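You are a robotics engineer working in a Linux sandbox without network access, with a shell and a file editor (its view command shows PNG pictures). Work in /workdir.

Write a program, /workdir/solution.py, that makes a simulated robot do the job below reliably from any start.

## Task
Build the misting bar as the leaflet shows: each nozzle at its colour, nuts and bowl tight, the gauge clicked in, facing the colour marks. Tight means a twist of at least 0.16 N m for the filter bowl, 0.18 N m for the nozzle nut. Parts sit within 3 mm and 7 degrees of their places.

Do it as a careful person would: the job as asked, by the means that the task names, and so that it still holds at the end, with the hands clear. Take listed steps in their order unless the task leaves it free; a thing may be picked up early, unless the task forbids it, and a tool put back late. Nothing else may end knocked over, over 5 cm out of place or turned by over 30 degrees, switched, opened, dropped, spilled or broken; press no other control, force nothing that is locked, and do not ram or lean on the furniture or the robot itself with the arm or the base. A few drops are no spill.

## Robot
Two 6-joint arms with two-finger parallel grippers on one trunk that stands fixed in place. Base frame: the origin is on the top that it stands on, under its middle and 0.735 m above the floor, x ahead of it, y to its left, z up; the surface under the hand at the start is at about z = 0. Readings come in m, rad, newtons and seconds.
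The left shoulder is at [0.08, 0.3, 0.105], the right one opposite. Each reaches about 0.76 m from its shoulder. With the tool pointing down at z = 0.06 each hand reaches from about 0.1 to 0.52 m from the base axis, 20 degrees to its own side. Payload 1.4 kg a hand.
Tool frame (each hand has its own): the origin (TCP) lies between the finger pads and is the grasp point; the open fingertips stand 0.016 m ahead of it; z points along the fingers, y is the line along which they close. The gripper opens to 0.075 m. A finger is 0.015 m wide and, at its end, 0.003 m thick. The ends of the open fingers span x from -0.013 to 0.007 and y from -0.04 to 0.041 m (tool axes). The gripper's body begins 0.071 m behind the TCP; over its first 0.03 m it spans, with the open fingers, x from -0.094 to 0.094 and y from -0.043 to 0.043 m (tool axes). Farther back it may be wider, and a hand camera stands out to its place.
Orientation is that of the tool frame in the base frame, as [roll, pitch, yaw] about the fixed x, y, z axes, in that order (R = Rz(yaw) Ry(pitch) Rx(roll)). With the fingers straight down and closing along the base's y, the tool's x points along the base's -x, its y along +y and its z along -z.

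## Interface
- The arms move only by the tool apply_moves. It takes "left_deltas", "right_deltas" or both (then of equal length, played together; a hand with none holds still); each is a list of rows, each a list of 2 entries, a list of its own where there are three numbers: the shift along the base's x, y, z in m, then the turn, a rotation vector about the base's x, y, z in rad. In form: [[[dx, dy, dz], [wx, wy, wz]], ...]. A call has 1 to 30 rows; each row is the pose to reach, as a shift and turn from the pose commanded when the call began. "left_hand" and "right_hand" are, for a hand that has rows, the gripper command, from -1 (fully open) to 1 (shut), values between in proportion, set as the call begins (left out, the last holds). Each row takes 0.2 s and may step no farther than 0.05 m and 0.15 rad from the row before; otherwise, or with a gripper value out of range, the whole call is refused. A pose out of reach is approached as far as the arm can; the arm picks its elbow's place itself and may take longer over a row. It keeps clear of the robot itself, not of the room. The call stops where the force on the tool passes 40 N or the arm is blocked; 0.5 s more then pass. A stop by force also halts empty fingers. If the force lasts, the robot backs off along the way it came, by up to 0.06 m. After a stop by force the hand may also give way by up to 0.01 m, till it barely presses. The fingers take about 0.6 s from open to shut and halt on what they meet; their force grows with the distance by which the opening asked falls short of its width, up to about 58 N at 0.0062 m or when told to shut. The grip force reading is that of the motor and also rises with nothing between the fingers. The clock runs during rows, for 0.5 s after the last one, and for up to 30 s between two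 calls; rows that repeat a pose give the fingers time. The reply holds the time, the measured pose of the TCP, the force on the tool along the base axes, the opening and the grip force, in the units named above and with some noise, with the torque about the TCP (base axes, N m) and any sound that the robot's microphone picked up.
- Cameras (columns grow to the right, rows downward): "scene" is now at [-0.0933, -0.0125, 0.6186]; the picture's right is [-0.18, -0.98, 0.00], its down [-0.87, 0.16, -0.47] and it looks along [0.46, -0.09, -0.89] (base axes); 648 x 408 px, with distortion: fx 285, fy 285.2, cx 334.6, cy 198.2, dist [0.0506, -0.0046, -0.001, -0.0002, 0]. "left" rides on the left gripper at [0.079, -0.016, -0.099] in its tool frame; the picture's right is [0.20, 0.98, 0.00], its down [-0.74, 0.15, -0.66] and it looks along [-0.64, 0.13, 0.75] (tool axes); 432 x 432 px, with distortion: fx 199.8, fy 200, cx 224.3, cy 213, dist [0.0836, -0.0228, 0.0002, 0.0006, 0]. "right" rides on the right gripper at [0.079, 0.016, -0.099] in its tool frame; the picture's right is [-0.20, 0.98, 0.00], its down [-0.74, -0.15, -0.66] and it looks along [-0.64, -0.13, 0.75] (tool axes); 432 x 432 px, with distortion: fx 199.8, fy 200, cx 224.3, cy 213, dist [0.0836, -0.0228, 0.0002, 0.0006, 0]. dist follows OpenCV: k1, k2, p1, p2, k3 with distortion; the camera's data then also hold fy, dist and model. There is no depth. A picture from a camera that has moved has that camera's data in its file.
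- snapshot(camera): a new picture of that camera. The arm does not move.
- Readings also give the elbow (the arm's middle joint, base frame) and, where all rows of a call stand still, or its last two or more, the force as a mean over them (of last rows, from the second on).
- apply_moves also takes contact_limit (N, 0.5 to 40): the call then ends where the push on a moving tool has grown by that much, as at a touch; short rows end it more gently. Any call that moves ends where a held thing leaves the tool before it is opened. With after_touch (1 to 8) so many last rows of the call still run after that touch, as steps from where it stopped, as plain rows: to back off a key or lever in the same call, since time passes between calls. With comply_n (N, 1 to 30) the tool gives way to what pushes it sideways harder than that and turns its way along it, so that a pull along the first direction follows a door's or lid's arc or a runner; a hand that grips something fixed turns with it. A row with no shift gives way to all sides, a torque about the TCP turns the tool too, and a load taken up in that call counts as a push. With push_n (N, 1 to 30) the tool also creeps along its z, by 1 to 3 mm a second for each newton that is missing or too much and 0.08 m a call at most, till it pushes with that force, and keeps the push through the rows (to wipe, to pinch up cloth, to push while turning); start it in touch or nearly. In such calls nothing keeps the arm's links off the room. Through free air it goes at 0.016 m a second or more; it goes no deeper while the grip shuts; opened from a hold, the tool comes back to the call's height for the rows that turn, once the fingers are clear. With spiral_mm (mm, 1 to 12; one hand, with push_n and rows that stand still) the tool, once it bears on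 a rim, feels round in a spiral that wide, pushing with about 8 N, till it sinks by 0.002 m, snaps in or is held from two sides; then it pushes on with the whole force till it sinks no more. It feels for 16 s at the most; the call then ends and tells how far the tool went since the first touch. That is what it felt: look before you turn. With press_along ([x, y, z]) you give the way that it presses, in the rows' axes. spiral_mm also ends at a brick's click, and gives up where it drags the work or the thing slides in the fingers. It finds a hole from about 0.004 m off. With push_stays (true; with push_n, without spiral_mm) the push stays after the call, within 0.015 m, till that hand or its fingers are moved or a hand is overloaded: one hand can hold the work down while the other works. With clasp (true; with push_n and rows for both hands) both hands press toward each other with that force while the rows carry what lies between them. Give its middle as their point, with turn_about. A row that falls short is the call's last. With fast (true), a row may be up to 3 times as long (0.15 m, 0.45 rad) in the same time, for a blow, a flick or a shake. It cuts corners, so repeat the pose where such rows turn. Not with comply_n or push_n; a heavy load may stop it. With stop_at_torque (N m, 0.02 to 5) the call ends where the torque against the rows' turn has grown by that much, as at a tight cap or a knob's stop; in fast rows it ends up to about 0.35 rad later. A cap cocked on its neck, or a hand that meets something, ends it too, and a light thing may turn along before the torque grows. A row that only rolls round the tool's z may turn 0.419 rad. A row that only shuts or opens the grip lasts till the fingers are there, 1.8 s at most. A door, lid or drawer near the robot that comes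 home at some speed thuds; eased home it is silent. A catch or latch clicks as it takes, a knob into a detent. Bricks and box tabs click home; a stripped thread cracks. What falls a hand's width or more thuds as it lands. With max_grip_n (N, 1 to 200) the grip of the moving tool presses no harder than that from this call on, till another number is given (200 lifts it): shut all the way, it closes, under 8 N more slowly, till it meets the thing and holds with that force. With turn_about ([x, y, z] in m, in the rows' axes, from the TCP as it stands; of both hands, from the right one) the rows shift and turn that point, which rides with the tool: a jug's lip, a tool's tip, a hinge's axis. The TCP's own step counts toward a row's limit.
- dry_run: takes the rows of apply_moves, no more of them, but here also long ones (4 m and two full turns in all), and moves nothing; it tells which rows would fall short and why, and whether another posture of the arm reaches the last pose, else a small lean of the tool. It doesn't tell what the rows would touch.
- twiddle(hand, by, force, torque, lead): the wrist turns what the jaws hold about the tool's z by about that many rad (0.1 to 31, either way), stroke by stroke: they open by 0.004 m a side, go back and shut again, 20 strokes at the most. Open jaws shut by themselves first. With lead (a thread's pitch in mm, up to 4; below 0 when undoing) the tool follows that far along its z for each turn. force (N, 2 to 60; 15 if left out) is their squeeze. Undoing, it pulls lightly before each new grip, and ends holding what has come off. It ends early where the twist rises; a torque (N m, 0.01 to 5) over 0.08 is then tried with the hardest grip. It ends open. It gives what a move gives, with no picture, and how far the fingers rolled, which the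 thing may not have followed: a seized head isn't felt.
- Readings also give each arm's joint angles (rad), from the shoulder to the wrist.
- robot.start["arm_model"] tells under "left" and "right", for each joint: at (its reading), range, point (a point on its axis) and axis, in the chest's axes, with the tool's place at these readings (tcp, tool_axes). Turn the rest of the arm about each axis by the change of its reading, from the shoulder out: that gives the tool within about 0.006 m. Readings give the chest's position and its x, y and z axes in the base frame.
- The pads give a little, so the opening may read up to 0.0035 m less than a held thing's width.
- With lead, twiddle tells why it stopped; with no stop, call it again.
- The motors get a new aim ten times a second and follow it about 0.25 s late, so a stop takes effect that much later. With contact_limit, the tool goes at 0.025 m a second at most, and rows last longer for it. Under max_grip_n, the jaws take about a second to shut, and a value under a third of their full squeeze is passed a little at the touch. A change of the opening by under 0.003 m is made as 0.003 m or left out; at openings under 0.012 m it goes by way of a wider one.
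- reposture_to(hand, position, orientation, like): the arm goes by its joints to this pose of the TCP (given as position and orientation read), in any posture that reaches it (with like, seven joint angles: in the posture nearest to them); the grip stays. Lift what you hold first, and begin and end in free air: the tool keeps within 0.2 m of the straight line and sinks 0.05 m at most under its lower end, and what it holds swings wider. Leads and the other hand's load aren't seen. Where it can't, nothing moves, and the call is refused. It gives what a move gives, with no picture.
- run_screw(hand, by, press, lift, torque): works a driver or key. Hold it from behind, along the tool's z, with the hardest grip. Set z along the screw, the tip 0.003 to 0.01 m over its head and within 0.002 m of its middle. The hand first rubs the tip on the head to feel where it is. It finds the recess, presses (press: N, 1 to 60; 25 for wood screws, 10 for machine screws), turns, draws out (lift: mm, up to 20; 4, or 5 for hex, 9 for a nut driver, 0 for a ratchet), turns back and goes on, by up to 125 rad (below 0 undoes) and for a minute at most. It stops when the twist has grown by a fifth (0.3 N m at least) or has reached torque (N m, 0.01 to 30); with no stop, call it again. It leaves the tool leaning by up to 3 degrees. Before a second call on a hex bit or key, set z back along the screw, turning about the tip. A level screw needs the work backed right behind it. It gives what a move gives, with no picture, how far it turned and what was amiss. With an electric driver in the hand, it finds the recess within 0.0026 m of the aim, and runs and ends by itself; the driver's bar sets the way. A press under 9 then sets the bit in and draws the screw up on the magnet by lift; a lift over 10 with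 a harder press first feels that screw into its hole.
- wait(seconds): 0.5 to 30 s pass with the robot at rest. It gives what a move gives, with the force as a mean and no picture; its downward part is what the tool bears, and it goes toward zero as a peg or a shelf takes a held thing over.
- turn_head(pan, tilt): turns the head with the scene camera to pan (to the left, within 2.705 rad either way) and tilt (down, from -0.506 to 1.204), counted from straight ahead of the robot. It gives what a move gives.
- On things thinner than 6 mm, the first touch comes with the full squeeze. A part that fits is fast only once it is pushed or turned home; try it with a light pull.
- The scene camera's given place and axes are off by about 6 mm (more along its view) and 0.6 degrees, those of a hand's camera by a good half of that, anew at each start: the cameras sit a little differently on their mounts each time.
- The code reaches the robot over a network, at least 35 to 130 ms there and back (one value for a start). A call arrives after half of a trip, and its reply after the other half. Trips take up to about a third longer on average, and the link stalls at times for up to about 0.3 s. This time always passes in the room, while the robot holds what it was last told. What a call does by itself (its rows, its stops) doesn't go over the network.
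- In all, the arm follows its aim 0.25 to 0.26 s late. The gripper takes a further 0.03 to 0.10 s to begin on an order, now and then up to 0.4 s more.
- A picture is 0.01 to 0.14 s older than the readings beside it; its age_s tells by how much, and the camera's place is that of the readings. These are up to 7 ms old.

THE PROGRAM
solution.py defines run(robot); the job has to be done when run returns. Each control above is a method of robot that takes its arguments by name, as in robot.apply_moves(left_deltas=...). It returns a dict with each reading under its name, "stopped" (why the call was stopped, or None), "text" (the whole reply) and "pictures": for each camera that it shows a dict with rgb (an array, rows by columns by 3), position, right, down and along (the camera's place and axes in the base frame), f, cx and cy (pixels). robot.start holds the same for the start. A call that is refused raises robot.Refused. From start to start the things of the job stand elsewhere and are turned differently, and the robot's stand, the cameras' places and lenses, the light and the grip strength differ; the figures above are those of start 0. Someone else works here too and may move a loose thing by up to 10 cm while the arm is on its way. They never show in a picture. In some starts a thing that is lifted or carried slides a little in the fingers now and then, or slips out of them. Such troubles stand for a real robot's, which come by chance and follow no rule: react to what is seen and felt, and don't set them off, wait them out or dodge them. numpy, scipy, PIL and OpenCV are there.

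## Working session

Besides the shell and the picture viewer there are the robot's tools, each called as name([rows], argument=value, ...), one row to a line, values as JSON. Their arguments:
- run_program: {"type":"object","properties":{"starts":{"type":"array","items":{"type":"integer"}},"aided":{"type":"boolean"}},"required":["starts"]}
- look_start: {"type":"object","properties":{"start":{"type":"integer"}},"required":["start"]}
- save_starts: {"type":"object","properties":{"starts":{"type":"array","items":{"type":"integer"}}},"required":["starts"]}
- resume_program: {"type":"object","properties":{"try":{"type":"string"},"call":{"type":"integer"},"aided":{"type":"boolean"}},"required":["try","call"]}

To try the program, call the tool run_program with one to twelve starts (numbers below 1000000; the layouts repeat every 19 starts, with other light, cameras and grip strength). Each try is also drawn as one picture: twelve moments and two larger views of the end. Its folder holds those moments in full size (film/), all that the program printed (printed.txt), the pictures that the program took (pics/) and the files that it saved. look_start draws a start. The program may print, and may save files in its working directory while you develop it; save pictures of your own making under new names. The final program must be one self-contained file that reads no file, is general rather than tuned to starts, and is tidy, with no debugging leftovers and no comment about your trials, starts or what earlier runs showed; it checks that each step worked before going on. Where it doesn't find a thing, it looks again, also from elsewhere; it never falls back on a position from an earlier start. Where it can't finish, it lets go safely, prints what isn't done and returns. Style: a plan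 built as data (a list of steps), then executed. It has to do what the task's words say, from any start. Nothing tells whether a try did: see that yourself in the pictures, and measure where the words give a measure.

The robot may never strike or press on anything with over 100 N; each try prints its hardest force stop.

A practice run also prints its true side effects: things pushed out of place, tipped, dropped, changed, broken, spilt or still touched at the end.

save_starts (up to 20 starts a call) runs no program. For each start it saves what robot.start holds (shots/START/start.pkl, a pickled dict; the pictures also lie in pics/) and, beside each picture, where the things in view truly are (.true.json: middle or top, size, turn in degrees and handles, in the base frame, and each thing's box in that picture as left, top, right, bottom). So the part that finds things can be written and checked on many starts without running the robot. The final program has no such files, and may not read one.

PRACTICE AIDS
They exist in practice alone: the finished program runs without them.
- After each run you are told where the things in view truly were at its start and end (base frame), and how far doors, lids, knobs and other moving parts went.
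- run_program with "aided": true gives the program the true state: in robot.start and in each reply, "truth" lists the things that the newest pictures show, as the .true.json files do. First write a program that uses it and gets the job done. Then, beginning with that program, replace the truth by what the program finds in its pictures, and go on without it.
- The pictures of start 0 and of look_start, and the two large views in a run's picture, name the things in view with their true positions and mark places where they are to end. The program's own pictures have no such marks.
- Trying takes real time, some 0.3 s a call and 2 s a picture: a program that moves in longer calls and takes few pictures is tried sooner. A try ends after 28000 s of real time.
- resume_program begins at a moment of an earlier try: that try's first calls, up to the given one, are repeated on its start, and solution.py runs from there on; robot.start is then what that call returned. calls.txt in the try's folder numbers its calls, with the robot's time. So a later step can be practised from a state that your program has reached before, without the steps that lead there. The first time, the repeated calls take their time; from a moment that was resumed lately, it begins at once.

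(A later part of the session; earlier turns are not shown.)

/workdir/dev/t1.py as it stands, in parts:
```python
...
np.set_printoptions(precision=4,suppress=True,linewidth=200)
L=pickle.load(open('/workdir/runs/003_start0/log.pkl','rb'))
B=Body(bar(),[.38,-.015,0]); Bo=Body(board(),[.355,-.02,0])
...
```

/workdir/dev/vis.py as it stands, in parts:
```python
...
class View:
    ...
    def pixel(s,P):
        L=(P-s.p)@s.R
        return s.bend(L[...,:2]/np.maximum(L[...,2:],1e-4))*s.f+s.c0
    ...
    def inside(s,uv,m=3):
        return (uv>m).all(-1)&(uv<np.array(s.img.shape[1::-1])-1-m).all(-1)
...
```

```bash
cd /workdir; cat dev/t2.py dev/t3.py dev/mock.py mont.py solution.py
```

```text
import pickle,time,sys,json,os
from geo import *
import geo
np.set_printoptions(precision=4,suppress=True,linewidth=200)
BAR={0:(.376,-.008),1:(.376,-.058),2:(.326,-.058),3:(.326,.042)}
V=[]
for run,s in [('003_start0',0)]+[(f'004_start{s}',s) for s in range(4)]:
    for i,e in enumerate(pickle.load(open(f'/workdir/runs/{run}/log.pkl','rb'))):
        if e['tag'] in('bar','cal'):
            v=View(e['pic']); v.img*=gains(v.img); h=e['cam']
            v.hp,v.hR=pose(e['r'],h); v.cp,v.cR=v.hR.T@(v.p-v.hp),v.hR.T@v.R; v.s=s; v.e=e; v.run=run; v.i=i; V.append(v)
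HM=hand(.075); g=dict(G)
if os.path.exists('g.json'): g.update(json.load(open('g.json')))
def world(v,M):
    b=np.r_[BAR[v.s],0]; R=v.R@v.cR.T
    return Body(M,b),Body(HM,v.p-R@v.cp,R)
keys=list(G)
def moved(M,M2,o):
    # displacement of sample points when the model changes
    D=np.zeros_like(o['P']); nr=len(M.H)
    for k in np.unique(o['k']):
        m=o['k']==k; P=o['P'][m]
        if k<nr:
            w=P-M.C[k]; z=w@M.A[k]; u=unit(w-z[:,None]*M.A[k]); t=(z/M.H[k])[:,None]
            D[m]=M2.C[k]+t*M2.H[k]*M2.A[k]+u*(M2.R0[k]+t*(M2.R1[k]-M2.R0[k]))-P
        else:
            a,b=M.points[k].min(0),M.points[k].max(0); a2,b2=M2.points[k].min(0),M2.points[k].max(0)
            D[m]=a2+(P-a)/(b-a)*(b2-a2)-P
    return D
for rnd in range(int(sys.argv[1])):
    M=bar(g); M2=[bar({**g,k:g[k]+.1}) for k in keys]
    A=np.eye(len(keys))*.5; bb=np.zeros(len(keys)); qs=[]
    for v in V:
        B,H=world(v,M)
        f=fitcam(v,[B],[B,H],**(dict(reaches=(12,8,6,4,4)) if rnd==0 else dict(reaches=(5,4) if rnd<1 else (3,2.5),coarse=0,st=.02,sr=.1)))
        v.fit=f; qs.append(f['q']); o=f['O'][0]; n=len(o['P'])
        if f['q']<0.2: continue
        uv,gr=lever(v,f['W'],f['n']); Jg=np.zeros((len(gr),len(keys)))
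        Jg[:n]=np.stack([(moved(M,m2,o)*gr[:n]).sum(1)/.1 for m2 in M2],1)
        c=2. if rnd<1 else .8; w=f['w']/(1+(f['r']/c)**2); J=f['J']; Hc=np.linalg.inv(J.T@(J*w[:,None])+np.eye(6)); K=Jg.T@(J*w[:,None])
        A+=Jg.T@(Jg*w[:,None])-K@Hc@K.T; bb+=Jg.T@(w*f['r'])-K@Hc@(J.T@(w*f['r']))
    d=np.linalg.solve(A,bb)*1.2
    for k,x in zip(keys,d): g[k]+=float(x)
    if rnd%4==3: print(rnd,np.percentile(qs,[5,25,50,75]),{k:round(x,1) for k,x in g.items()},flush=True)
json.dump(g,open('g.json','w'))
pickle.dump([dict(run=v.run,i=v.i,s=v.s,h=v.e['cam'],r=v.e['r'],p=v.p,R=v.R,cp=v.cp,cR=v.cR,q=v.fit['q'],H=v.fit['H']) for v in V],open('cal.pkl','wb'))
ims=[draw(v,[(v.pixel(v.fit['W']),(255,0,255))],2)[:520] for v in [V[i] for i in (2,3,7,8)]]
cv2.imwrite('/workdir/pics/v.png',np.vstack([np.hstack(ims[:2]),np.hstack(ims[2:])])[::-1,::-1,::-1])
import pickle
from vis import *
from scipy.optimize import least_squares
np.set_printoptions(precision=2,suppress=True,linewidth=220)
C=pickle.load(open('cal.pkl','rb'))
def torques(h,q):
    p,R,P,A=fk(h,q,True)
    com=[(P[1]+P[2])/2,(P[2]+P[3])/2,(P[3]+P[4])/2,P[4],P[4]+R@[0.005,0,.06]]; m=[1.47,.98,.47,.4,.6]
    return np.array([sum(np.cross(com[k]-P[j],[0,0,-9.81*m[k]])@A[j] for k in range(max(j-1,0),5)) for j in range(6)])
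for s in range(4):
  for h in SIDE:
    D=[c for c in C if c['s']==s and c['h']==h and c['q']>.5 and c['run'].startswith('004')]
    Q=[ik(h,*pose(c['r'],h)) for c in D]; T=[torques(h,q) for q in Q]; cp=np.mean([c['cp'] for c in D],0); cR=D[0]['cR']
    def res(x,mode):
        o=[]
        for c,q,t in zip(D,Q,T):
            dq=x[:6].copy()
            if mode>0: dq[1:5]+=x[15:19]*t[1:5]
            p,R=fk(h,q+dq); o.append(np.r_[(c['p']-p-x[12:15]-R@(cp+x[6:9]))*1e3,np.degrees(lg(c['R']@(R@rv(x[9:12])@cR).T))*3]*2)
        return np.r_[np.ravel(o),x[:6]/.04,x[6:9]/.003,x[9:12]/.006,x[12:]/.03]
    for mode in (0,1):
        f=least_squares(res,np.zeros(19),args=(mode,),loss='soft_l1',x_scale=.01); x=f.x
        print(s,h[0],np.sqrt((f.fun[:6*len(D)].reshape(-1,6)**2).mean(0))/[1,1,1,3,3,3]/2,'dq',np.degrees(x[:6]),'cam',x[6:9]*1e3,np.degrees(x[9:12]),'base',x[12:15]*1e3,'flex',np.degrees(x[15:]) if mode else '')
import sys,os,pickle,runpy
sys.path.insert(0,'/workdir/dev')
from kin import *
class Mock:
    class Refused(Exception): pass
    def __init__(s,n):
        s.start=pickle.load(open(f'/workdir/shots/{n}/start.pkl','rb')); s.r=dict(s.start); s.c={h:pose(s.r,h) for h in SIDE}
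    def out(s):
        for h,(p,R) in s.c.items():
            s.r[h+'_position']=list(p); s.r[h+'_orientation']=list(Rot.from_matrix(R).as_euler('xyz')); s.r[h+'_joint angles']=list(np.insert(ik(h,p,R),2,0))
        return dict(s.r)
    def apply_moves(s,**k):
        for h in SIDE:
            rows=k.get(h+'_deltas')
            if not rows: continue
            assert 1<=len(rows)<=30
            p0,R0=s.c[h]; f=3 if k.get('fast') else 1
            for d,w in rows:
                p,R=p0+d,rv(w)@R0
                assert np.linalg.norm(p-s.c[h][0])<=.05*f and np.linalg.norm(lg(R@s.c[h][1].T))<=.15*f,'step'
                assert margin(h,p,R)>0,'reach'
                s.c[h]=(p,R)
            if h+'_hand' in k: s.r[h+'_width']=(1-k[h+'_hand'])*.0375
        return s.out()
    def reposture_to(s,hand,position,orientation,like=None):
        s.c[hand]=(np.array(position),Rot.from_euler('xyz',orientation).as_matrix()); return s.out()
    def snapshot(s,camera): return dict(pictures=s.start['pictures'])
    def __getattr__(s,n): return lambda **k:s.out()
n=int(sys.argv[1]); d=f'/tmp/mock_start{n}'; os.makedirs(d,exist_ok=True); os.chdir(d)
runpy.run_path('/workdir/solution.py')['run'](Mock(n)); print('mock ok')
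import sys
from PIL import Image
def mont(files, out, scale=1.0, cols=3, rot=False, crop=None):
    ims=[Image.open(f).convert('RGB') for f in files]
    if crop: ims=[i.crop(crop) for i in ims]
    if rot: ims=[i.rotate(180) for i in ims]
    ims=[i.resize((int(i.width*scale),int(i.height*scale)),Image.LANCZOS) for i in ims]
    w=max(i.width for i in ims);h=max(i.height for i in ims)
    cols=min(cols,len(ims))
    W=Image.new('RGB',(w*cols,h*((len(ims)+cols-1)//cols)))
    for k,i in enumerate(ims): W.paste(i,((k%cols)*w,(k//cols)*h))
    W.save(out)
if __name__=='__main__':
    import argparse
    a=argparse.ArgumentParser();a.add_argument('f',nargs='+');a.add_argument('-s',type=float,default=1);a.add_argument('-c',type=int,default=3);a.add_argument('-r',action='store_true');a.add_argument('-o',default='/workdir/pics/v.png');a.add_argument('-x',default=None)
    a=a.parse_args();mont(a.f,a.o,a.s,a.c,a.r,tuple(map(int,a.x.split(','))) if a.x else None)
import sys; sys.path.insert(0,'/workdir/dev')
from lib import *
import os
def run(robot):
    S=int(os.getcwd().split('start')[-1])
    b=Bot(robot); rng=np.random.default_rng(S); out=[]
    h='right'
    for hh in SIDE:
        p=np.array([0.3,0.25*SIDE[hh],0.15]); R=ori(hh,p,12)
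        b.keep(robot.reposture_to(hand=hh,position=list(p),orientation=list(Rot.from_matrix(R).as_euler('xyz')))); b.cmd[hh]=(p,R)
        for g in (-1,-.6,-.2,0.2,.6,1,-1):
            b.rows(hh,[b.cmd[hh]]*3,**{hh+'_hand':g}); b.snap(hh,'fing')
    p=np.array([0.36,-0.2,0.125]); R=ori(h,p,8); b.joint(h,p,R); q0=ik(h,p,R)
    def do(tag,qs):
        b.rows(h,[fk(h,q) for q in qs],**(dict(fast=True) if tag=="d" else {})); q=(ik(h,*pose(b.r,h))+q6(b.r,h))/2
        out.append((tag,qs[-1],q,pose(b.r,h),b.r[h+'_wrist_force'],b.r[h+'_moment'],b.r['clock']))
    sg=np.array([1,1,1,-1,1,-1]); fr=np.array([.009,.021,.018,.014,.016,.015])
    for tag,prof in [('a',[-3.5,-3.5,0]),('b',[-2.5,-3.5,-2.5,-1.5,-.7,0]),('c',[-3,-5,-3,-1.5,-.5,0,0]),('d',[-2.2,2.1,-1.8,1.6,-1.3,1.1,-.9,.6,-.3,0]),('e',[-3,-3,0,0,0])]:
        for k in range(8):
            q=q0+rng.uniform(-.004,.004,6)
            do(tag,[q+x*sg*fr for x in prof])
    # small follow-up steps
    for k in range(6):
        do('f0',[q0+x*sg*fr for x in [-2.5,-3.5,-2.5,-1.5,-.7,0]])
        for j in range(1,7): do(f'f{j}',[q0+.002*j*sg])
    # pulses
    for amp in (.2,.4,.6,.8,1.,1.3):
        do('p0',[q0+x*sg*fr for x in [-2.5,-3.5,-2.5,-1.5,-.7,0]])
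        for j in range(3): do(f'p{amp}',[q0+amp*sg*fr,q0-.5*sg*fr,q0-.5*sg*fr,q0-.1*sg*fr])
    for k in range(3): 
        b.keep(robot.wait(seconds=3)); out.append(('w',q0,ik(h,*pose(b.r,h)),pose(b.r,h),0,0,0))
    pickle.dump(out,open('servo.pkl','wb')); b.save()
```

View /workdir/start0/pics/000_scene.png

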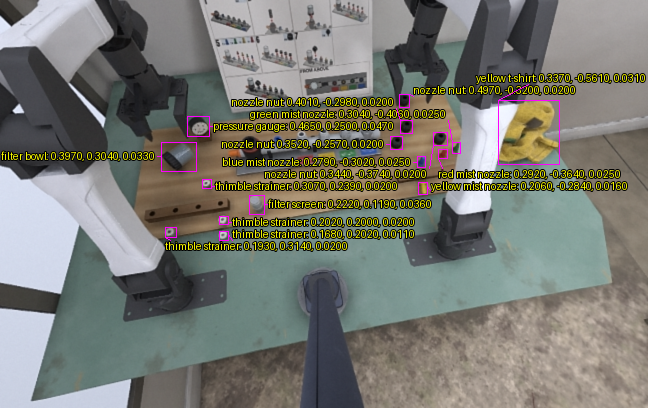

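```bash
cd /workdir; ls runs/003_start0/*.png | xargs -n1 basename | tr '\n' ' '; python3 mont.py runs/007_start0/v000*.png runs/007_start0/v002*.png runs/007_start0/v005*.png runs/007_start0/v007*.png runs/007_start0/v009*.png runs/007_start0/v012*.png -s 1.2 -c 3
```

```text
film.png v000_right_bar.png v001_right_bar.png v002_right_bar.png v003_right_bar.png v004_right_bar.png v005_right_bar.png v006_right_mid.png v007_right_noz.png v008_right_noz.png v009_right_noz.png v010_right_noz.png v011_right_noz.png v012_right_noz.png v013_right_nut.png v014_right_nut.png v015_right_mid.png v016_left_bowl.png v017_left_bowl.png v018_left_gauge.png v019_left_gauge.png v020_left_bar.png v021_left_bar.png v022_left_bar.png v023_left_mid.png v024_left_str.png v025_left_str.png v026_left_scr.png v027_left_scr.png v028_left_scr.png v029_left_mid.png 
```

View /workdir/pics/v.png

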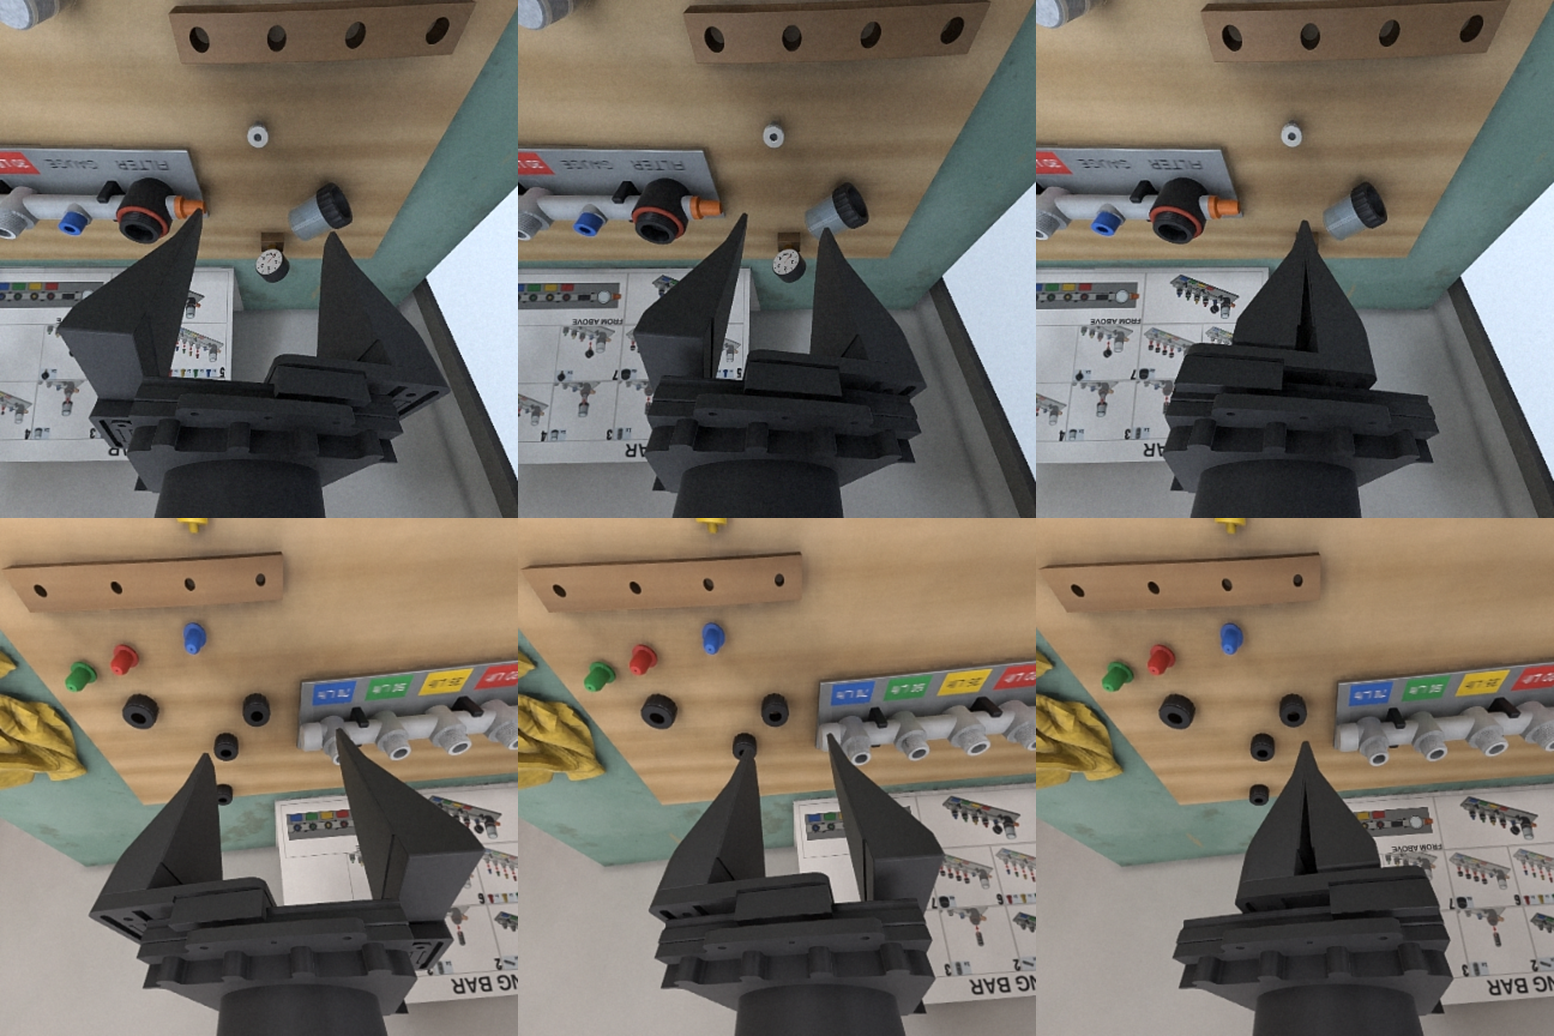

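```bash
cd /workdir; cat > dev/crops.py <<'E'
import pickle,sys
from geo import *
L=pickle.load(open('/workdir/runs/003_start0/log.pkl','rb'))
out={}
for i,e in enumerate(L):
    v=View(e['pic'])
    for t in e['truth'] or []:
        c=np.array(t['centre']); d=np.linalg.norm(c-v.p); uv=v.pixel(c)
        if v.inside(uv,25) and (c-v.p)@v.R[:,2]>0: out.setdefault(t['name'],[]).append((d,i,uv,max(t['size'])))
tiles=[]
for n in sys.argv[1:]:
    for d,i,uv,s in sorted(out[n],key=lambda x:x[0])[:5]:
        r=int(s*200/d*.6+18); im=cv2.copyMakeBorder(L[i]['pic']['rgb'],100,100,100,100,0); u=(uv+100).astype(int)
        im=cv2.resize(im[u[1]-r:u[1]+r,u[0]-r:u[0]+r][::-1,::-1],(300,300),interpolation=cv2.INTER_CUBIC); cv2.putText(im,f'{i} {d:.2f}',(3,15),0,.5,(255,255,0)); tiles.append(im)
cv2.imwrite('/workdir/pics/v.png',np.vstack([np.hstack(tiles[i:i+5]) for i in range(0,len(tiles),5)])[:,:,::-1])
E
cd dev; python3 crops.py 'pressure gauge' 'filter bowl' 'filter screen' 'thimble strainer' 'yellow mist nozzle'
```

```text
Traceback (most recent call last):
  File "/workdir/dev/crops.py", line 9, in <module>
    if v.inside(uv,25) and (c-v.p)@v.R[:,2]>0: out.setdefault(t['name'],[]).append((d,i,uv,max(t['size'])))
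                                                                                               ~^^^^^^^^
KeyError: 'size'
```

View /workdir/pics/v.png

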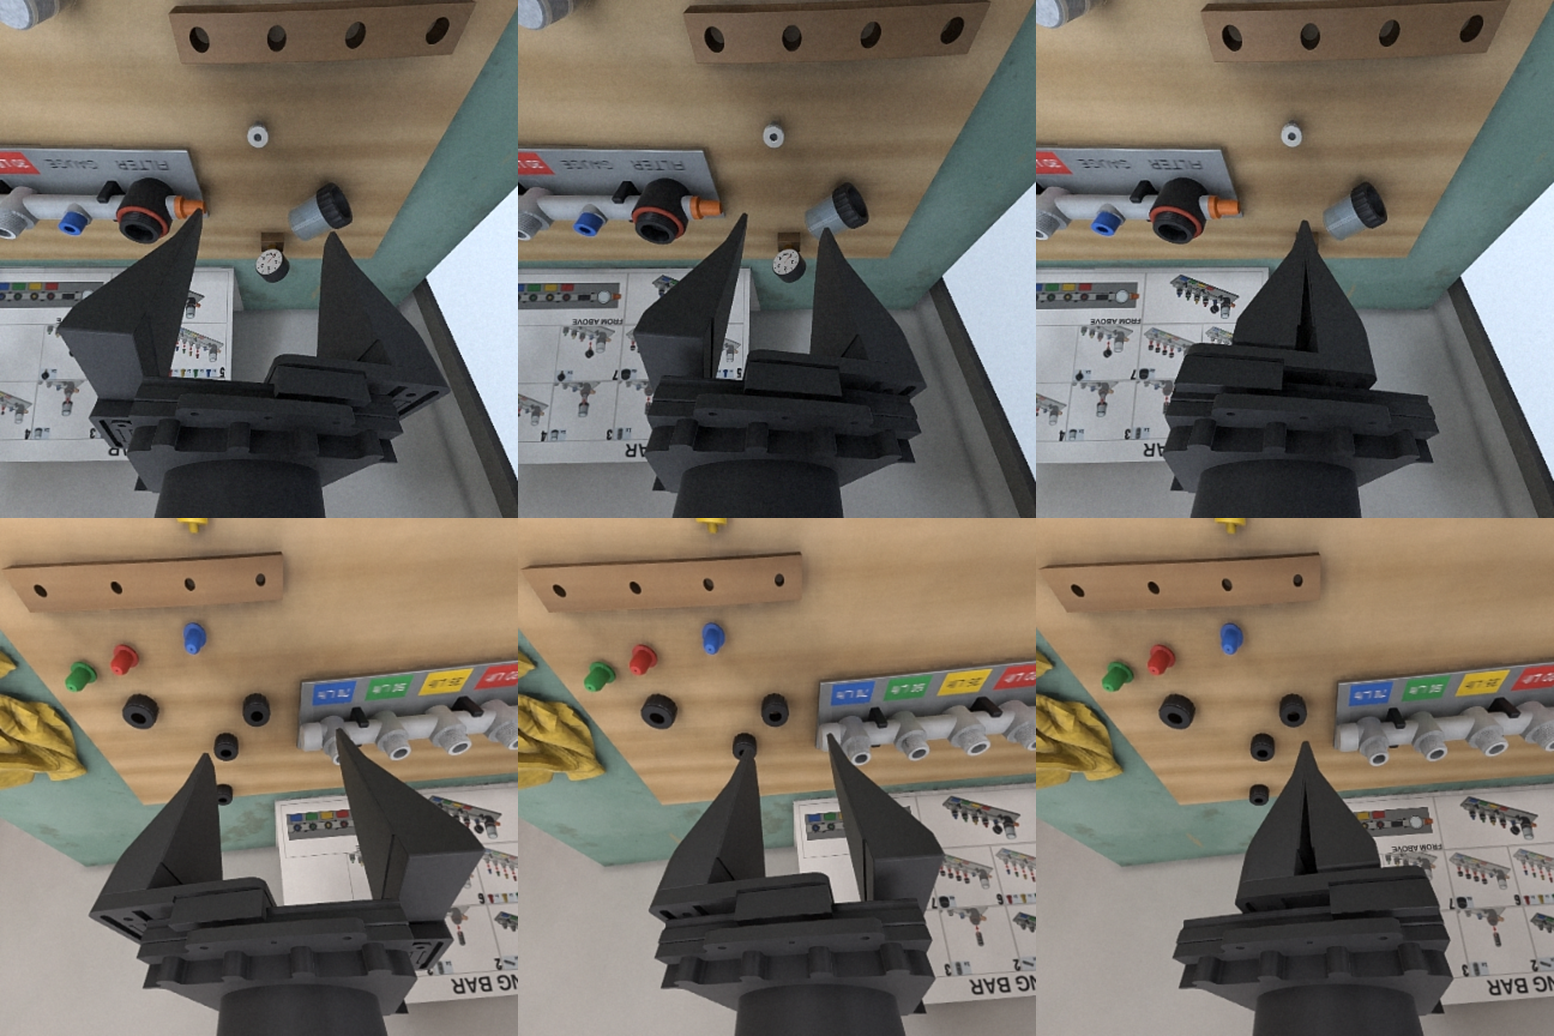

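```bash
cd /workdir/dev; sed -i "s/max(t\['size'\])/max(t.get('size',[.05]))/" crops.py; python3 crops.py 'pressure gauge' 'filter bowl' 'filter screen' 'thimble strainer' 'yellow mist nozzle' && python3 -c "
import json
for t in json.load(open('/workdir/shots/1/pics/000_scene.true.json')) if 1 else 0: print(t)
" | cut -c1-260 | head -30
```

```text
time_s
things
```

View /workdir/pics/v.png

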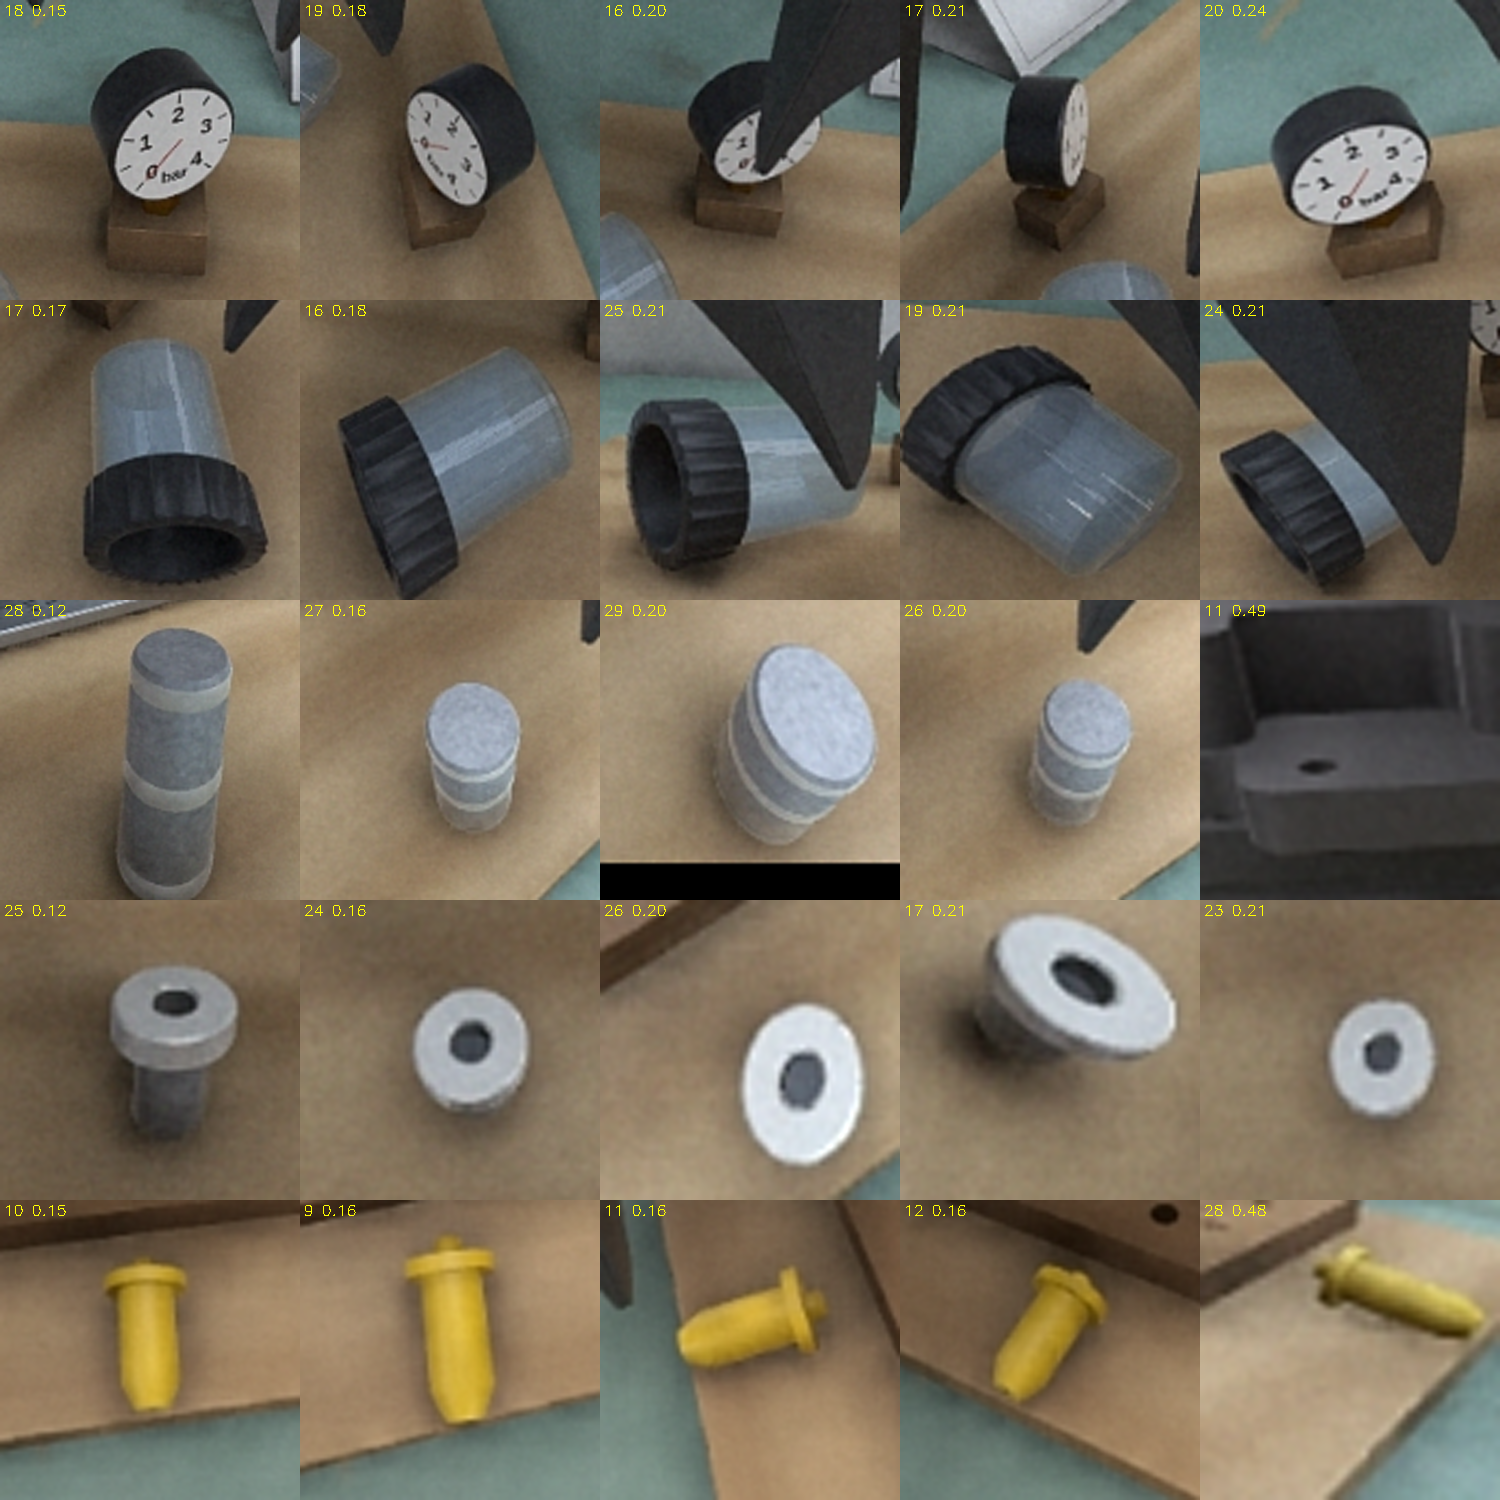

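```bash
cd /workdir; python3 -c "
import json,glob
for s in range(19):
    T={}
    for f in glob.glob(f'shots/{s}/pics/*.true.json'):
        for t in json.load(open(f))['things']:
            T[(t['name'],tuple(t.get('centre',[0])))]=t
    o=[]
    for (n,c),t in sorted(T.items()):
        k={'pressure gauge':'G','filter bowl':'B','filter screen':'S','thimble strainer':'s','nozzle nut':'n'}.get(n, n[0]+'z' if 'mist nozzle' in n else None)
        if 'bar' in n: k='BAR'
        if k: o.append(f'{k}({c[0]*1e3:.0f},{c[1]*1e3:.0f},{c[2]*1e3:.0f}'+(f' t{t[\"tilt\"]:.0f}' if t.get('tilt',0)>3 else '')+')')
    print(s,' '.join(o))
print(list(T.values())[:3])
"
```

```text
0 bz(279,-302,25) B(397,304,33 t93) S(222,119,36) gz(304,-406,25) n(344,-374,20) n(352,-257,20) n(401,-298,20) n(497,-320,20) G(465,250,47) rz(292,-364,25) s(168,202,11) s(193,314,20) s(202,200,20) s(307,239,20) yz(206,-284,16 t99)
1 bz(223,-349,25) B(395,290,39) S(313,251,36) BAR(370,-66,44) BAR(355,-70,15) n(314,-360,20) n(367,-432,20) n(399,-365,20) G(501,236,19 t90) rz(286,-403,16 t99) s(184,129,11) s(270,273,20) s(298,128,20) s(320,293,20) yz(288,-314,25)
2 bz(195,-345,33) B(274,314,33 t93) S(270,231,36) gz(187,-494,16 t100) n(258,-473,20) n(283,-307,20) n(342,-411,20) n(355,-356,20) G(441,238,19 t90) rz(236,-391,25) s(131,53,7 t75) s(156,150,20) s(230,91,20) s(345,169,20) yz(222,-310,25)
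3 bz(155,-265,16 t99) B(301,393,33 t93) S(277,284,36) BAR(320,34,44) n(302,-331,20) n(318,-264,20) n(412,-196,20) n(456,-362,20) G(479,365,17 t92) rz(152,-315,16 t99) s(232,206,20) s(249,383,20) s(351,298,20) s(353,333,20) yz(267,-238,25)
4 bz(297,-225,25) B(386,395,33 t93) S(143,239,27) gz(336,-374,25) n(355,-310,20) n(355,-235,20) n(497,-343,20) n(498,-223,20) G(455,348,19 t90) rz(289,-278,25) s(206,153,20) s(295,157,20) s(297,242,20) s(311,385,20) yz(217,-198,25)
5 bz(219,-322,25) B(370,277,33 t93) S(194,62,36) BAR(370,-66,44) BAR(637,-70,133) BAR(355,-70,15) n(285,-358,20) n(299,-461,20) n(402,-389,20) n(454,-329,20) G(490,241,19 t90) s(176,175,11) s(206,116,20) s(340,153,20) s(412,215,20) yz(269,-283,25)
6 bz(195,-45,33) B(266,550,33 t93) S(10,543,27) gz(244,-168,25) BAR(320,234,44) n(287,-168,20) n(305,-35,20) n(362,-1,20) n(403,-140,20) G(366,515,19 t90) rz(246,-75,25) s(103,440,11) s(146,450,20) s(158,565,20) yz(217,3,25)
7 bz(275,-407,25) B(395,240,39) S(340,188,36) gz(293,-490,25) n(312,-537,20) n(370,-364,20) n(462,-415,20) n(465,-527,20) G(501,187,19 t90) rz(245,-445,33) s(167,55,11) s(205,232,20) s(242,68,20) s(275,115,20) yz(280,-341,25)
8 bz(245,-295,33) B(417,336,33 t93) S(412,226,36) gz(245,-395,33) n(288,-241,20) n(325,-402,20) n(393,-376,20) n(417,-319,20) G(485,300,19 t90) rz(245,-345,33) s(147,277,11) s(184,237,10 t39) s(227,306,23 t8) s(238,123,20) yz(245,-245,33)
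9 bz(245,-395,33) B(395,240,39) S(314,222,36) gz(207,-505,16 t99) n(331,-377,20) n(367,-534,20) n(417,-541,20) n(510,-419,20) G(419,180,19 t90) rz(298,-464,25) s(149,47,11) s(195,167,20) s(263,65,20) s(267,137,20) yz(282,-369,25)
10 bz(279,-407,25) B(378,202,33 t93) S(274,129,36) gz(226,-533,25) BAR(370,-116,44) BAR(355,-120,15) n(311,-342,20) n(380,-516,20) n(463,-370,20) n(480,-426,20) G(438,172,19 t90) s(172,166,11) s(238,46,20) s(299,39,20) s(363,110,20) yz(273,-342,16 t99)
11 bz(245,-395,33) B(351,236,33 t93) S(365,121,36) gz(219,-479,25) n(355,-385,20) n(376,-495,20) n(452,-344,20) n(508,-502,20) G(435,123,19 t90) rz(335,-431,25) s(163,190,11) s(205,115,20) s(293,47,20) s(296,83,20) yz(292,-350,25)
12 bz(325,-287,25) B(306,351,33 t93) S(306,210,36) gz(267,-424,25) n(343,-405,20) n(344,-242,20) n(408,-315,20) n(420,-425,20) G(459,294,19 t90) rz(245,-345,33) s(182,222,10 t39) s(203,339,20) s(290,291,20) s(354,226,20) yz(272,-262,25)
13 bz(245,-95,33) B(395,540,39) S(330,553,36) gz(281,-163,25) n(301,-60,20) n(371,-229,20) n(466,-68,20) n(496,-129,20) G(520,503,20 t108) rz(207,-130,16 t99) s(150,485,11) s(159,560,11) s(277,393,20) yz(217,-50,25)
14 bz(207,-258,16 t99) B(280,366,33 t93) S(343,322,36) BAR(370,-16,44) n(337,-413,20) n(355,-249,20) n(465,-264,20) n(517,-349,20) G(467,299,19 t90) rz(217,-337,25) s(147,293,11) s(245,98,20) s(278,201,20) s(402,336,20) yz(268,-232,25)
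15 bz(297,-244,25) B(314,373,33 t93) S(163,236,11 t90) BAR(370,34,44) BAR(645,8,133) BAR(355,30,15) n(355,-351,20) n(355,-235,20) n(408,-282,20) n(502,-254,20) G(486,353,19 t90) rz(272,-291,25) s(210,175,20) s(403,367,20) yz(280,-189,25)
16 bz(271,-353,25) B(323,290,33 t93) S(306,162,36) gz(291,-437,25) BAR(370,-66,44) n(335,-388,20) n(355,-335,20) n(503,-306,20) n(529,-370,16 t28) G(516,234,19 t90) rz(281,-393,25) s(177,107,11) s(184,170,10 t39) s(200,265,20) s(229,101,20) yz(266,-314,25)
17 bz(281,-385,25) B(295,260,33 t93) S(145,112,11 t90) gz(219,-496,25) BAR(370,-116,44) BAR(355,-120,15) n(341,-357,20) n(349,-483,20) n(485,-353,20) n(490,-461,20) G(504,166,19 t90) s(148,245,11) s(301,120,20) s(350,218,20) s(356,174,20) yz(219,-354,25)
18 bz(278,-361,25) B(395,240,39) S(161,2,27) gz(291,-540,25) n(331,-533,20) n(344,-399,20) n(389,-518,20) n(483,-370,20) G(536,204,14 t77) rz(224,-477,25) s(163,199,11) s(248,11,20) s(320,233,20) s(411,174,20) yz(245,-345,33)
[{'name': 'filter screen', 'centre': [0.161, 0.002, 0.027], 'size': [0.023, 0.023, 0.053], 'yaw': 60.0, 'tilt': 0, 'foot_top_z': [0.0, 0.053]}, {'name': 'thimble strainer', 'centre': [0.411, 0.174, 0.02], 'size': [0.018, 0.018, 0.021], 'yaw': -100.0, 'tilt': 0, 'foot_top_z': [0.009, 0.03], 'box': [72, 120, 100, 144]}, {'name': 'red mist nozzle', 'centre': [0.224, -0.477, 0.025], 'size': [0.018, 0.018, 0.031], 'yaw': -108.0, 'tilt': 0, 'foot_top_z': [0.009, 0.04]}]
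```

```bash
cd /workdir
cd dev; cat > t5.py <<'E'
import pickle
from geo import *
L=pickle.load(open('/workdir/runs/007_start0/log.pkl','rb'))
T=[]
for i in (0,3,5,7,10,12):
    e=L[i]; im=e['pic']['rgb'].astype(float); im=(255*(im/255)**.55).astype(np.uint8)
    c=im[160:330,(40 if i in(0,7) else 120):(390 if i in (0,7) else 320)]
    T.append(cv2.resize(c,None,fx=2.2,fy=2.2,interpolation=cv2.INTER_CUBIC)); print(i,e['cam'],e['r'][e['cam']+'_width'])
cv2.imwrite('/workdir/pics/v.png',np.vstack([np.hstack(T[:3]),np.hstack(T[3:])])[:,:,::-1])
print(L[0]['pic'].keys(), {k:v for k,v in L[0]['pic'].items() if k!='rgb'})
E
python3 t5.py; cat t4.py; python3 t4.py 2>&1 | head -5; head -c 600 ../runs/007_start0/calls.txt; ls ../runs/007_start0 ../runs/007_start0/pics | head -40 | tr '\n' ' '
```

```text
0 left 0.075
3 left 0.03
5 left 0.0
7 right 0.075
10 right 0.03
12 right 0.0
dict_keys(['position', 'right', 'down', 'along', 'f', 'cx', 'cy', 'fy', 'dist', 'model', 'age_s', 'rgb']) {'position': array([0.1993, 0.2529, 0.2347]), 'right': array([-0.0028,  0.9983, -0.0582]), 'down': array([0.6028, 0.0481, 0.7964]), 'along': array([ 0.7979, -0.0328, -0.602 ]), 'f': 199.8, 'cx': 224.3, 'cy': 213.0, 'fy': 200.0, 'dist': array([ 0.0836, -0.0228,  0.0002,  0.0006,  0.    ]), 'model': 'radial', 'age_s': 0.048}
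import pickle,sys
from kin import *
np.set_printoptions(precision=1,suppress=True,linewidth=220)
sg=np.array([1,1,1,-1,1,-1])
for s in (0,3):
    O=pickle.load(open(f'/workdir/runs/007_start{s}/servo.pkl','rb'))
    for t in 'abcde':
        D=[o for o in O if o[0]==t][1:]
        E=np.array([(o[1]-o[2])*sg for o in D])*1e3; P=np.array([o[3][0]-fk('right',o[1])[0] for o in D])*1e3
        print(s,t,E.mean(0),E.std(0),'pos',P.mean(0),P.std(0))
    q0=[o for o in O if o[0]=='f0'][0][1]
    for o in [o for o in O if o[0][0]=='f'][:14]+[o for o in O if o[0][0] in 'pw']:
        if s==0: print(o[0],(o[2]-q0)*sg*1e3)
0 a [11.3 14.9 26.9 28.4 17.8 15.8] [3.1 3.  4.6 3.3 1.8 2.5] pos [-1.  -0.2 11.2] [1.2 0.7 1. ]
0 b [ 7.6 17.8 14.1 15.1 13.9 14.5] [1.6 3.1 3.4 2.6 1.3 1.7] pos [-0.9  0.3  8.9] [0.8 0.5 0.9]
0 c [10.7 13.8 13.6 11.7 15.1 10. ] [1.9 3.2 5.9 3.2 1.6 2.5] pos [ 0.1 -0.5  7.6] [0.7 0.4 1.1]
0 d [ 2.3  2.  -3.5  2.9  3.4  0.9] [2.1 2.1 7.3 3.8 1.3 1.8] pos [-1.5 -0.6 -0.3] [1.  0.8 1.8]
0 e [ 5.8 18.3  6.8 10.1 12.8 14.6] [1.6 6.1 9.4 5.1 2.4 2. ] pos [-1.6  0.6  7.1] [1.1 0.4 1.1]
1 1.1 s reposture_to
2 2.3 s apply_moves
3 2.4 s snapshot
4 4.0 s apply_moves
5 4.1 s snapshot
6 5.6 s apply_moves
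7 5.7 s snapshot
8 7.2 s apply_moves
9 7.3 s snapshot
10 8.8 s apply_moves
11 9.0 s snapshot
12 10.5 s apply_moves
13 10.6 s snapshot
14 12.3 s apply_moves
15 12.3 s snapshot
16 13.6 s reposture_to
17 14.8 s apply_moves
18 14.9 s snapshot
19 16.4 s apply_moves
20 16.5 s snapshot
21 18.0 s apply_moves
22 18.0 s snapshot
23 19.6 s apply_moves
24 19.7 s snapshot
25 21.2 s apply_moves
26 21.3 s snapshot
27 22.8 s apply_moves
28 22.9 s snapshot
29 24.6 s apply_moves
30 24.7 s snapshot
../runs/007_start0: calls.txt film film.png log.pkl pics printed.txt servo.pkl solution.py v000_left_fing.png v001_left_fing.png v002_left_fing.png v003_left_fing.png v004_left_fing.png v005_left_fing.png v006_left_fing.png v007_right_fing.png v008_right_fing.png v009_right_fing.png v010_right_fing.png v011_right_fing.png v012_right_fing.png v013_right_fing.png  ../runs/007_start0/pics: 000_left.json 000_left.png 000_right.json 000_right.png 000_scene.json 000_scene.png 003_left.json 003_left.png 005_left.json 005_left.png 008_left.json 008_left.png 010_left.json 010_left.png 012_left.json 
```

View /workdir/pics/v.png

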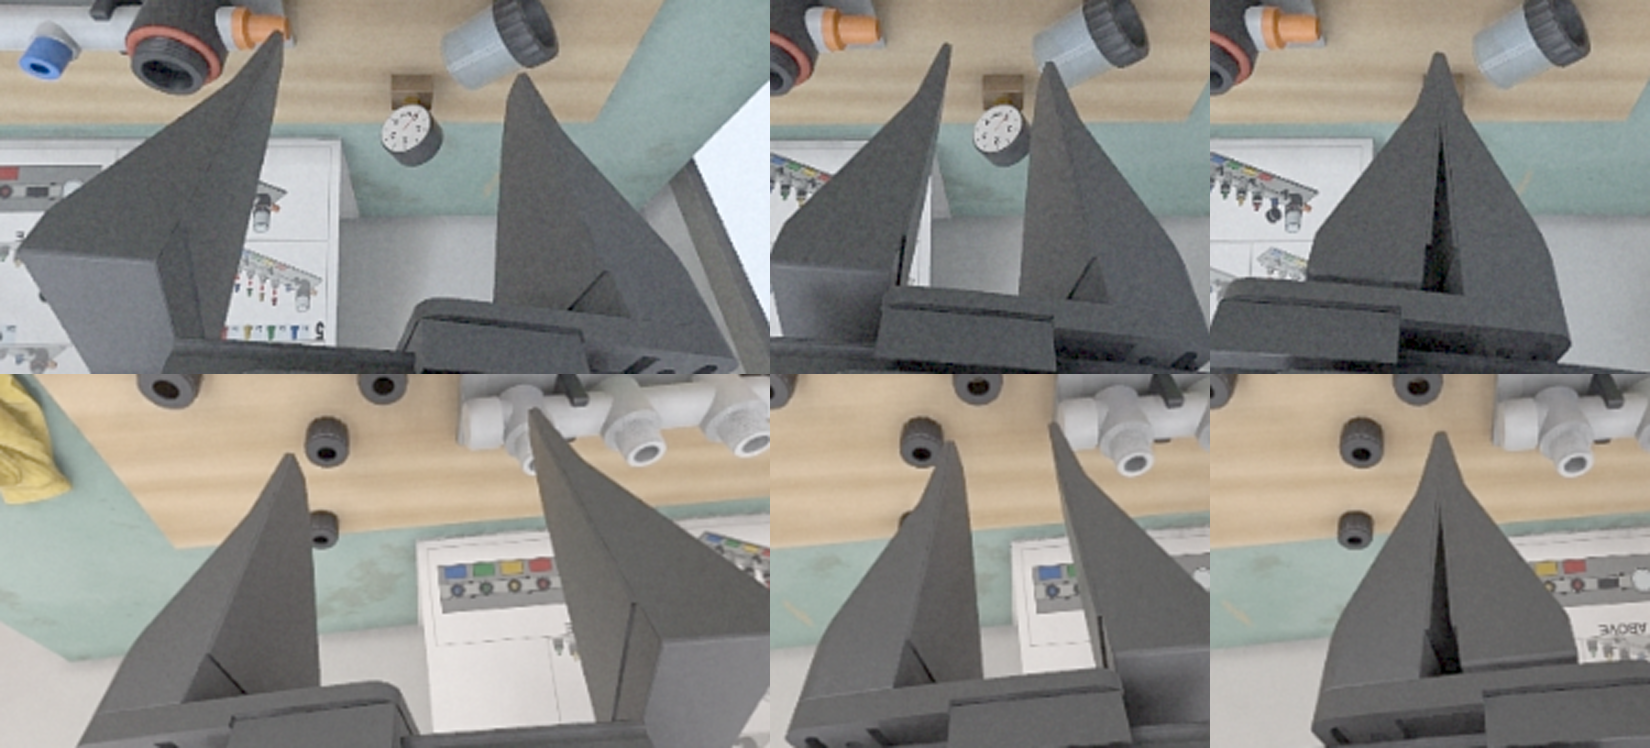

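```bash
cd /workdir; python3 -c "
import json,glob
seen=set()
for s in (1,5,15,6,0):
    for f in glob.glob(f'shots/{s}/pics/*.true.json'):
        for t in json.load(open(f))['things']:
            if t['name'] not in seen and 'nozzle' not in t['name']: seen.add(t['name']); print(s,{k:v for k,v in t.items() if k!='box'})
"; python3 mont.py shots/6/pics/000_scene.png shots/13/pics/000_scene.png shots/18/pics/000_scene.png shots/16/pics/000_scene.png -c 2 -s 1.2
```

```text
1 {'name': 'filter screen', 'centre': [0.313, 0.251, 0.036], 'size': [0.023, 0.023, 0.053], 'yaw': 96.0, 'tilt': 0, 'foot_top_z': [0.009, 0.062]}
1 {'name': 'thimble strainer', 'centre': [0.27, 0.273, 0.02], 'size': [0.018, 0.018, 0.021], 'yaw': -15.0, 'tilt': 0, 'foot_top_z': [0.009, 0.03]}
1 {'name': 'filter bowl', 'centre': [0.395, 0.29, 0.039], 'size': [0.049, 0.049, 0.06], 'yaw': -90.0, 'tilt': 0, 'foot_top_z': [0.009, 0.069]}
1 {'name': 'pressure gauge', 'centre': [0.501, 0.236, 0.019], 'size': [0.042, 0.02, 0.065], 'yaw': -90.0, 'tilt': 90, 'foot_top_z': [0.009, 0.029]}
1 {'name': 'misting bar', 'centre': [0.37, -0.066, 0.044], 'size': [0.388, 0.09, 0.07], 'yaw': -90.0, 'tilt': 0, 'foot_top_z': [0.009, 0.079]}
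1 {'name': 'misting bar work board', 'centre': [0.355, -0.07, 0.015], 'size': [0.86, 0.33, 0.029], 'yaw': -90.0, 'tilt': 0, 'foot_top_z': [0.0, 0.029]}
1 {'name': 'yellow t-shirt', 'centre': [0.337, -0.611, 0.031], 'corners': [[0.441, -0.54, 0.002], [0.288, -0.518, 0.001], [0.26, -0.709, 0.018], [0.358, -0.7, 0.074]], 'top_z': 0.1, 'own_corners': [[0.348, -0.643, 0.009], [0.355, -0.617, 0.001], [0.423, -0.553, 0.001], [0.237, -0.638, 0.002]], 'lies_open': 0.21, 'neck': [0.32, -0.567, 0.002]}
5 {'name': 'misting bar leaflet', 'centre': [0.637, -0.07, 0.133], 'size': [0.42, 0.193, 0.265], 'yaw': -90.0, 'tilt': 0, 'foot_top_z': [0.0, 0.265]}
```

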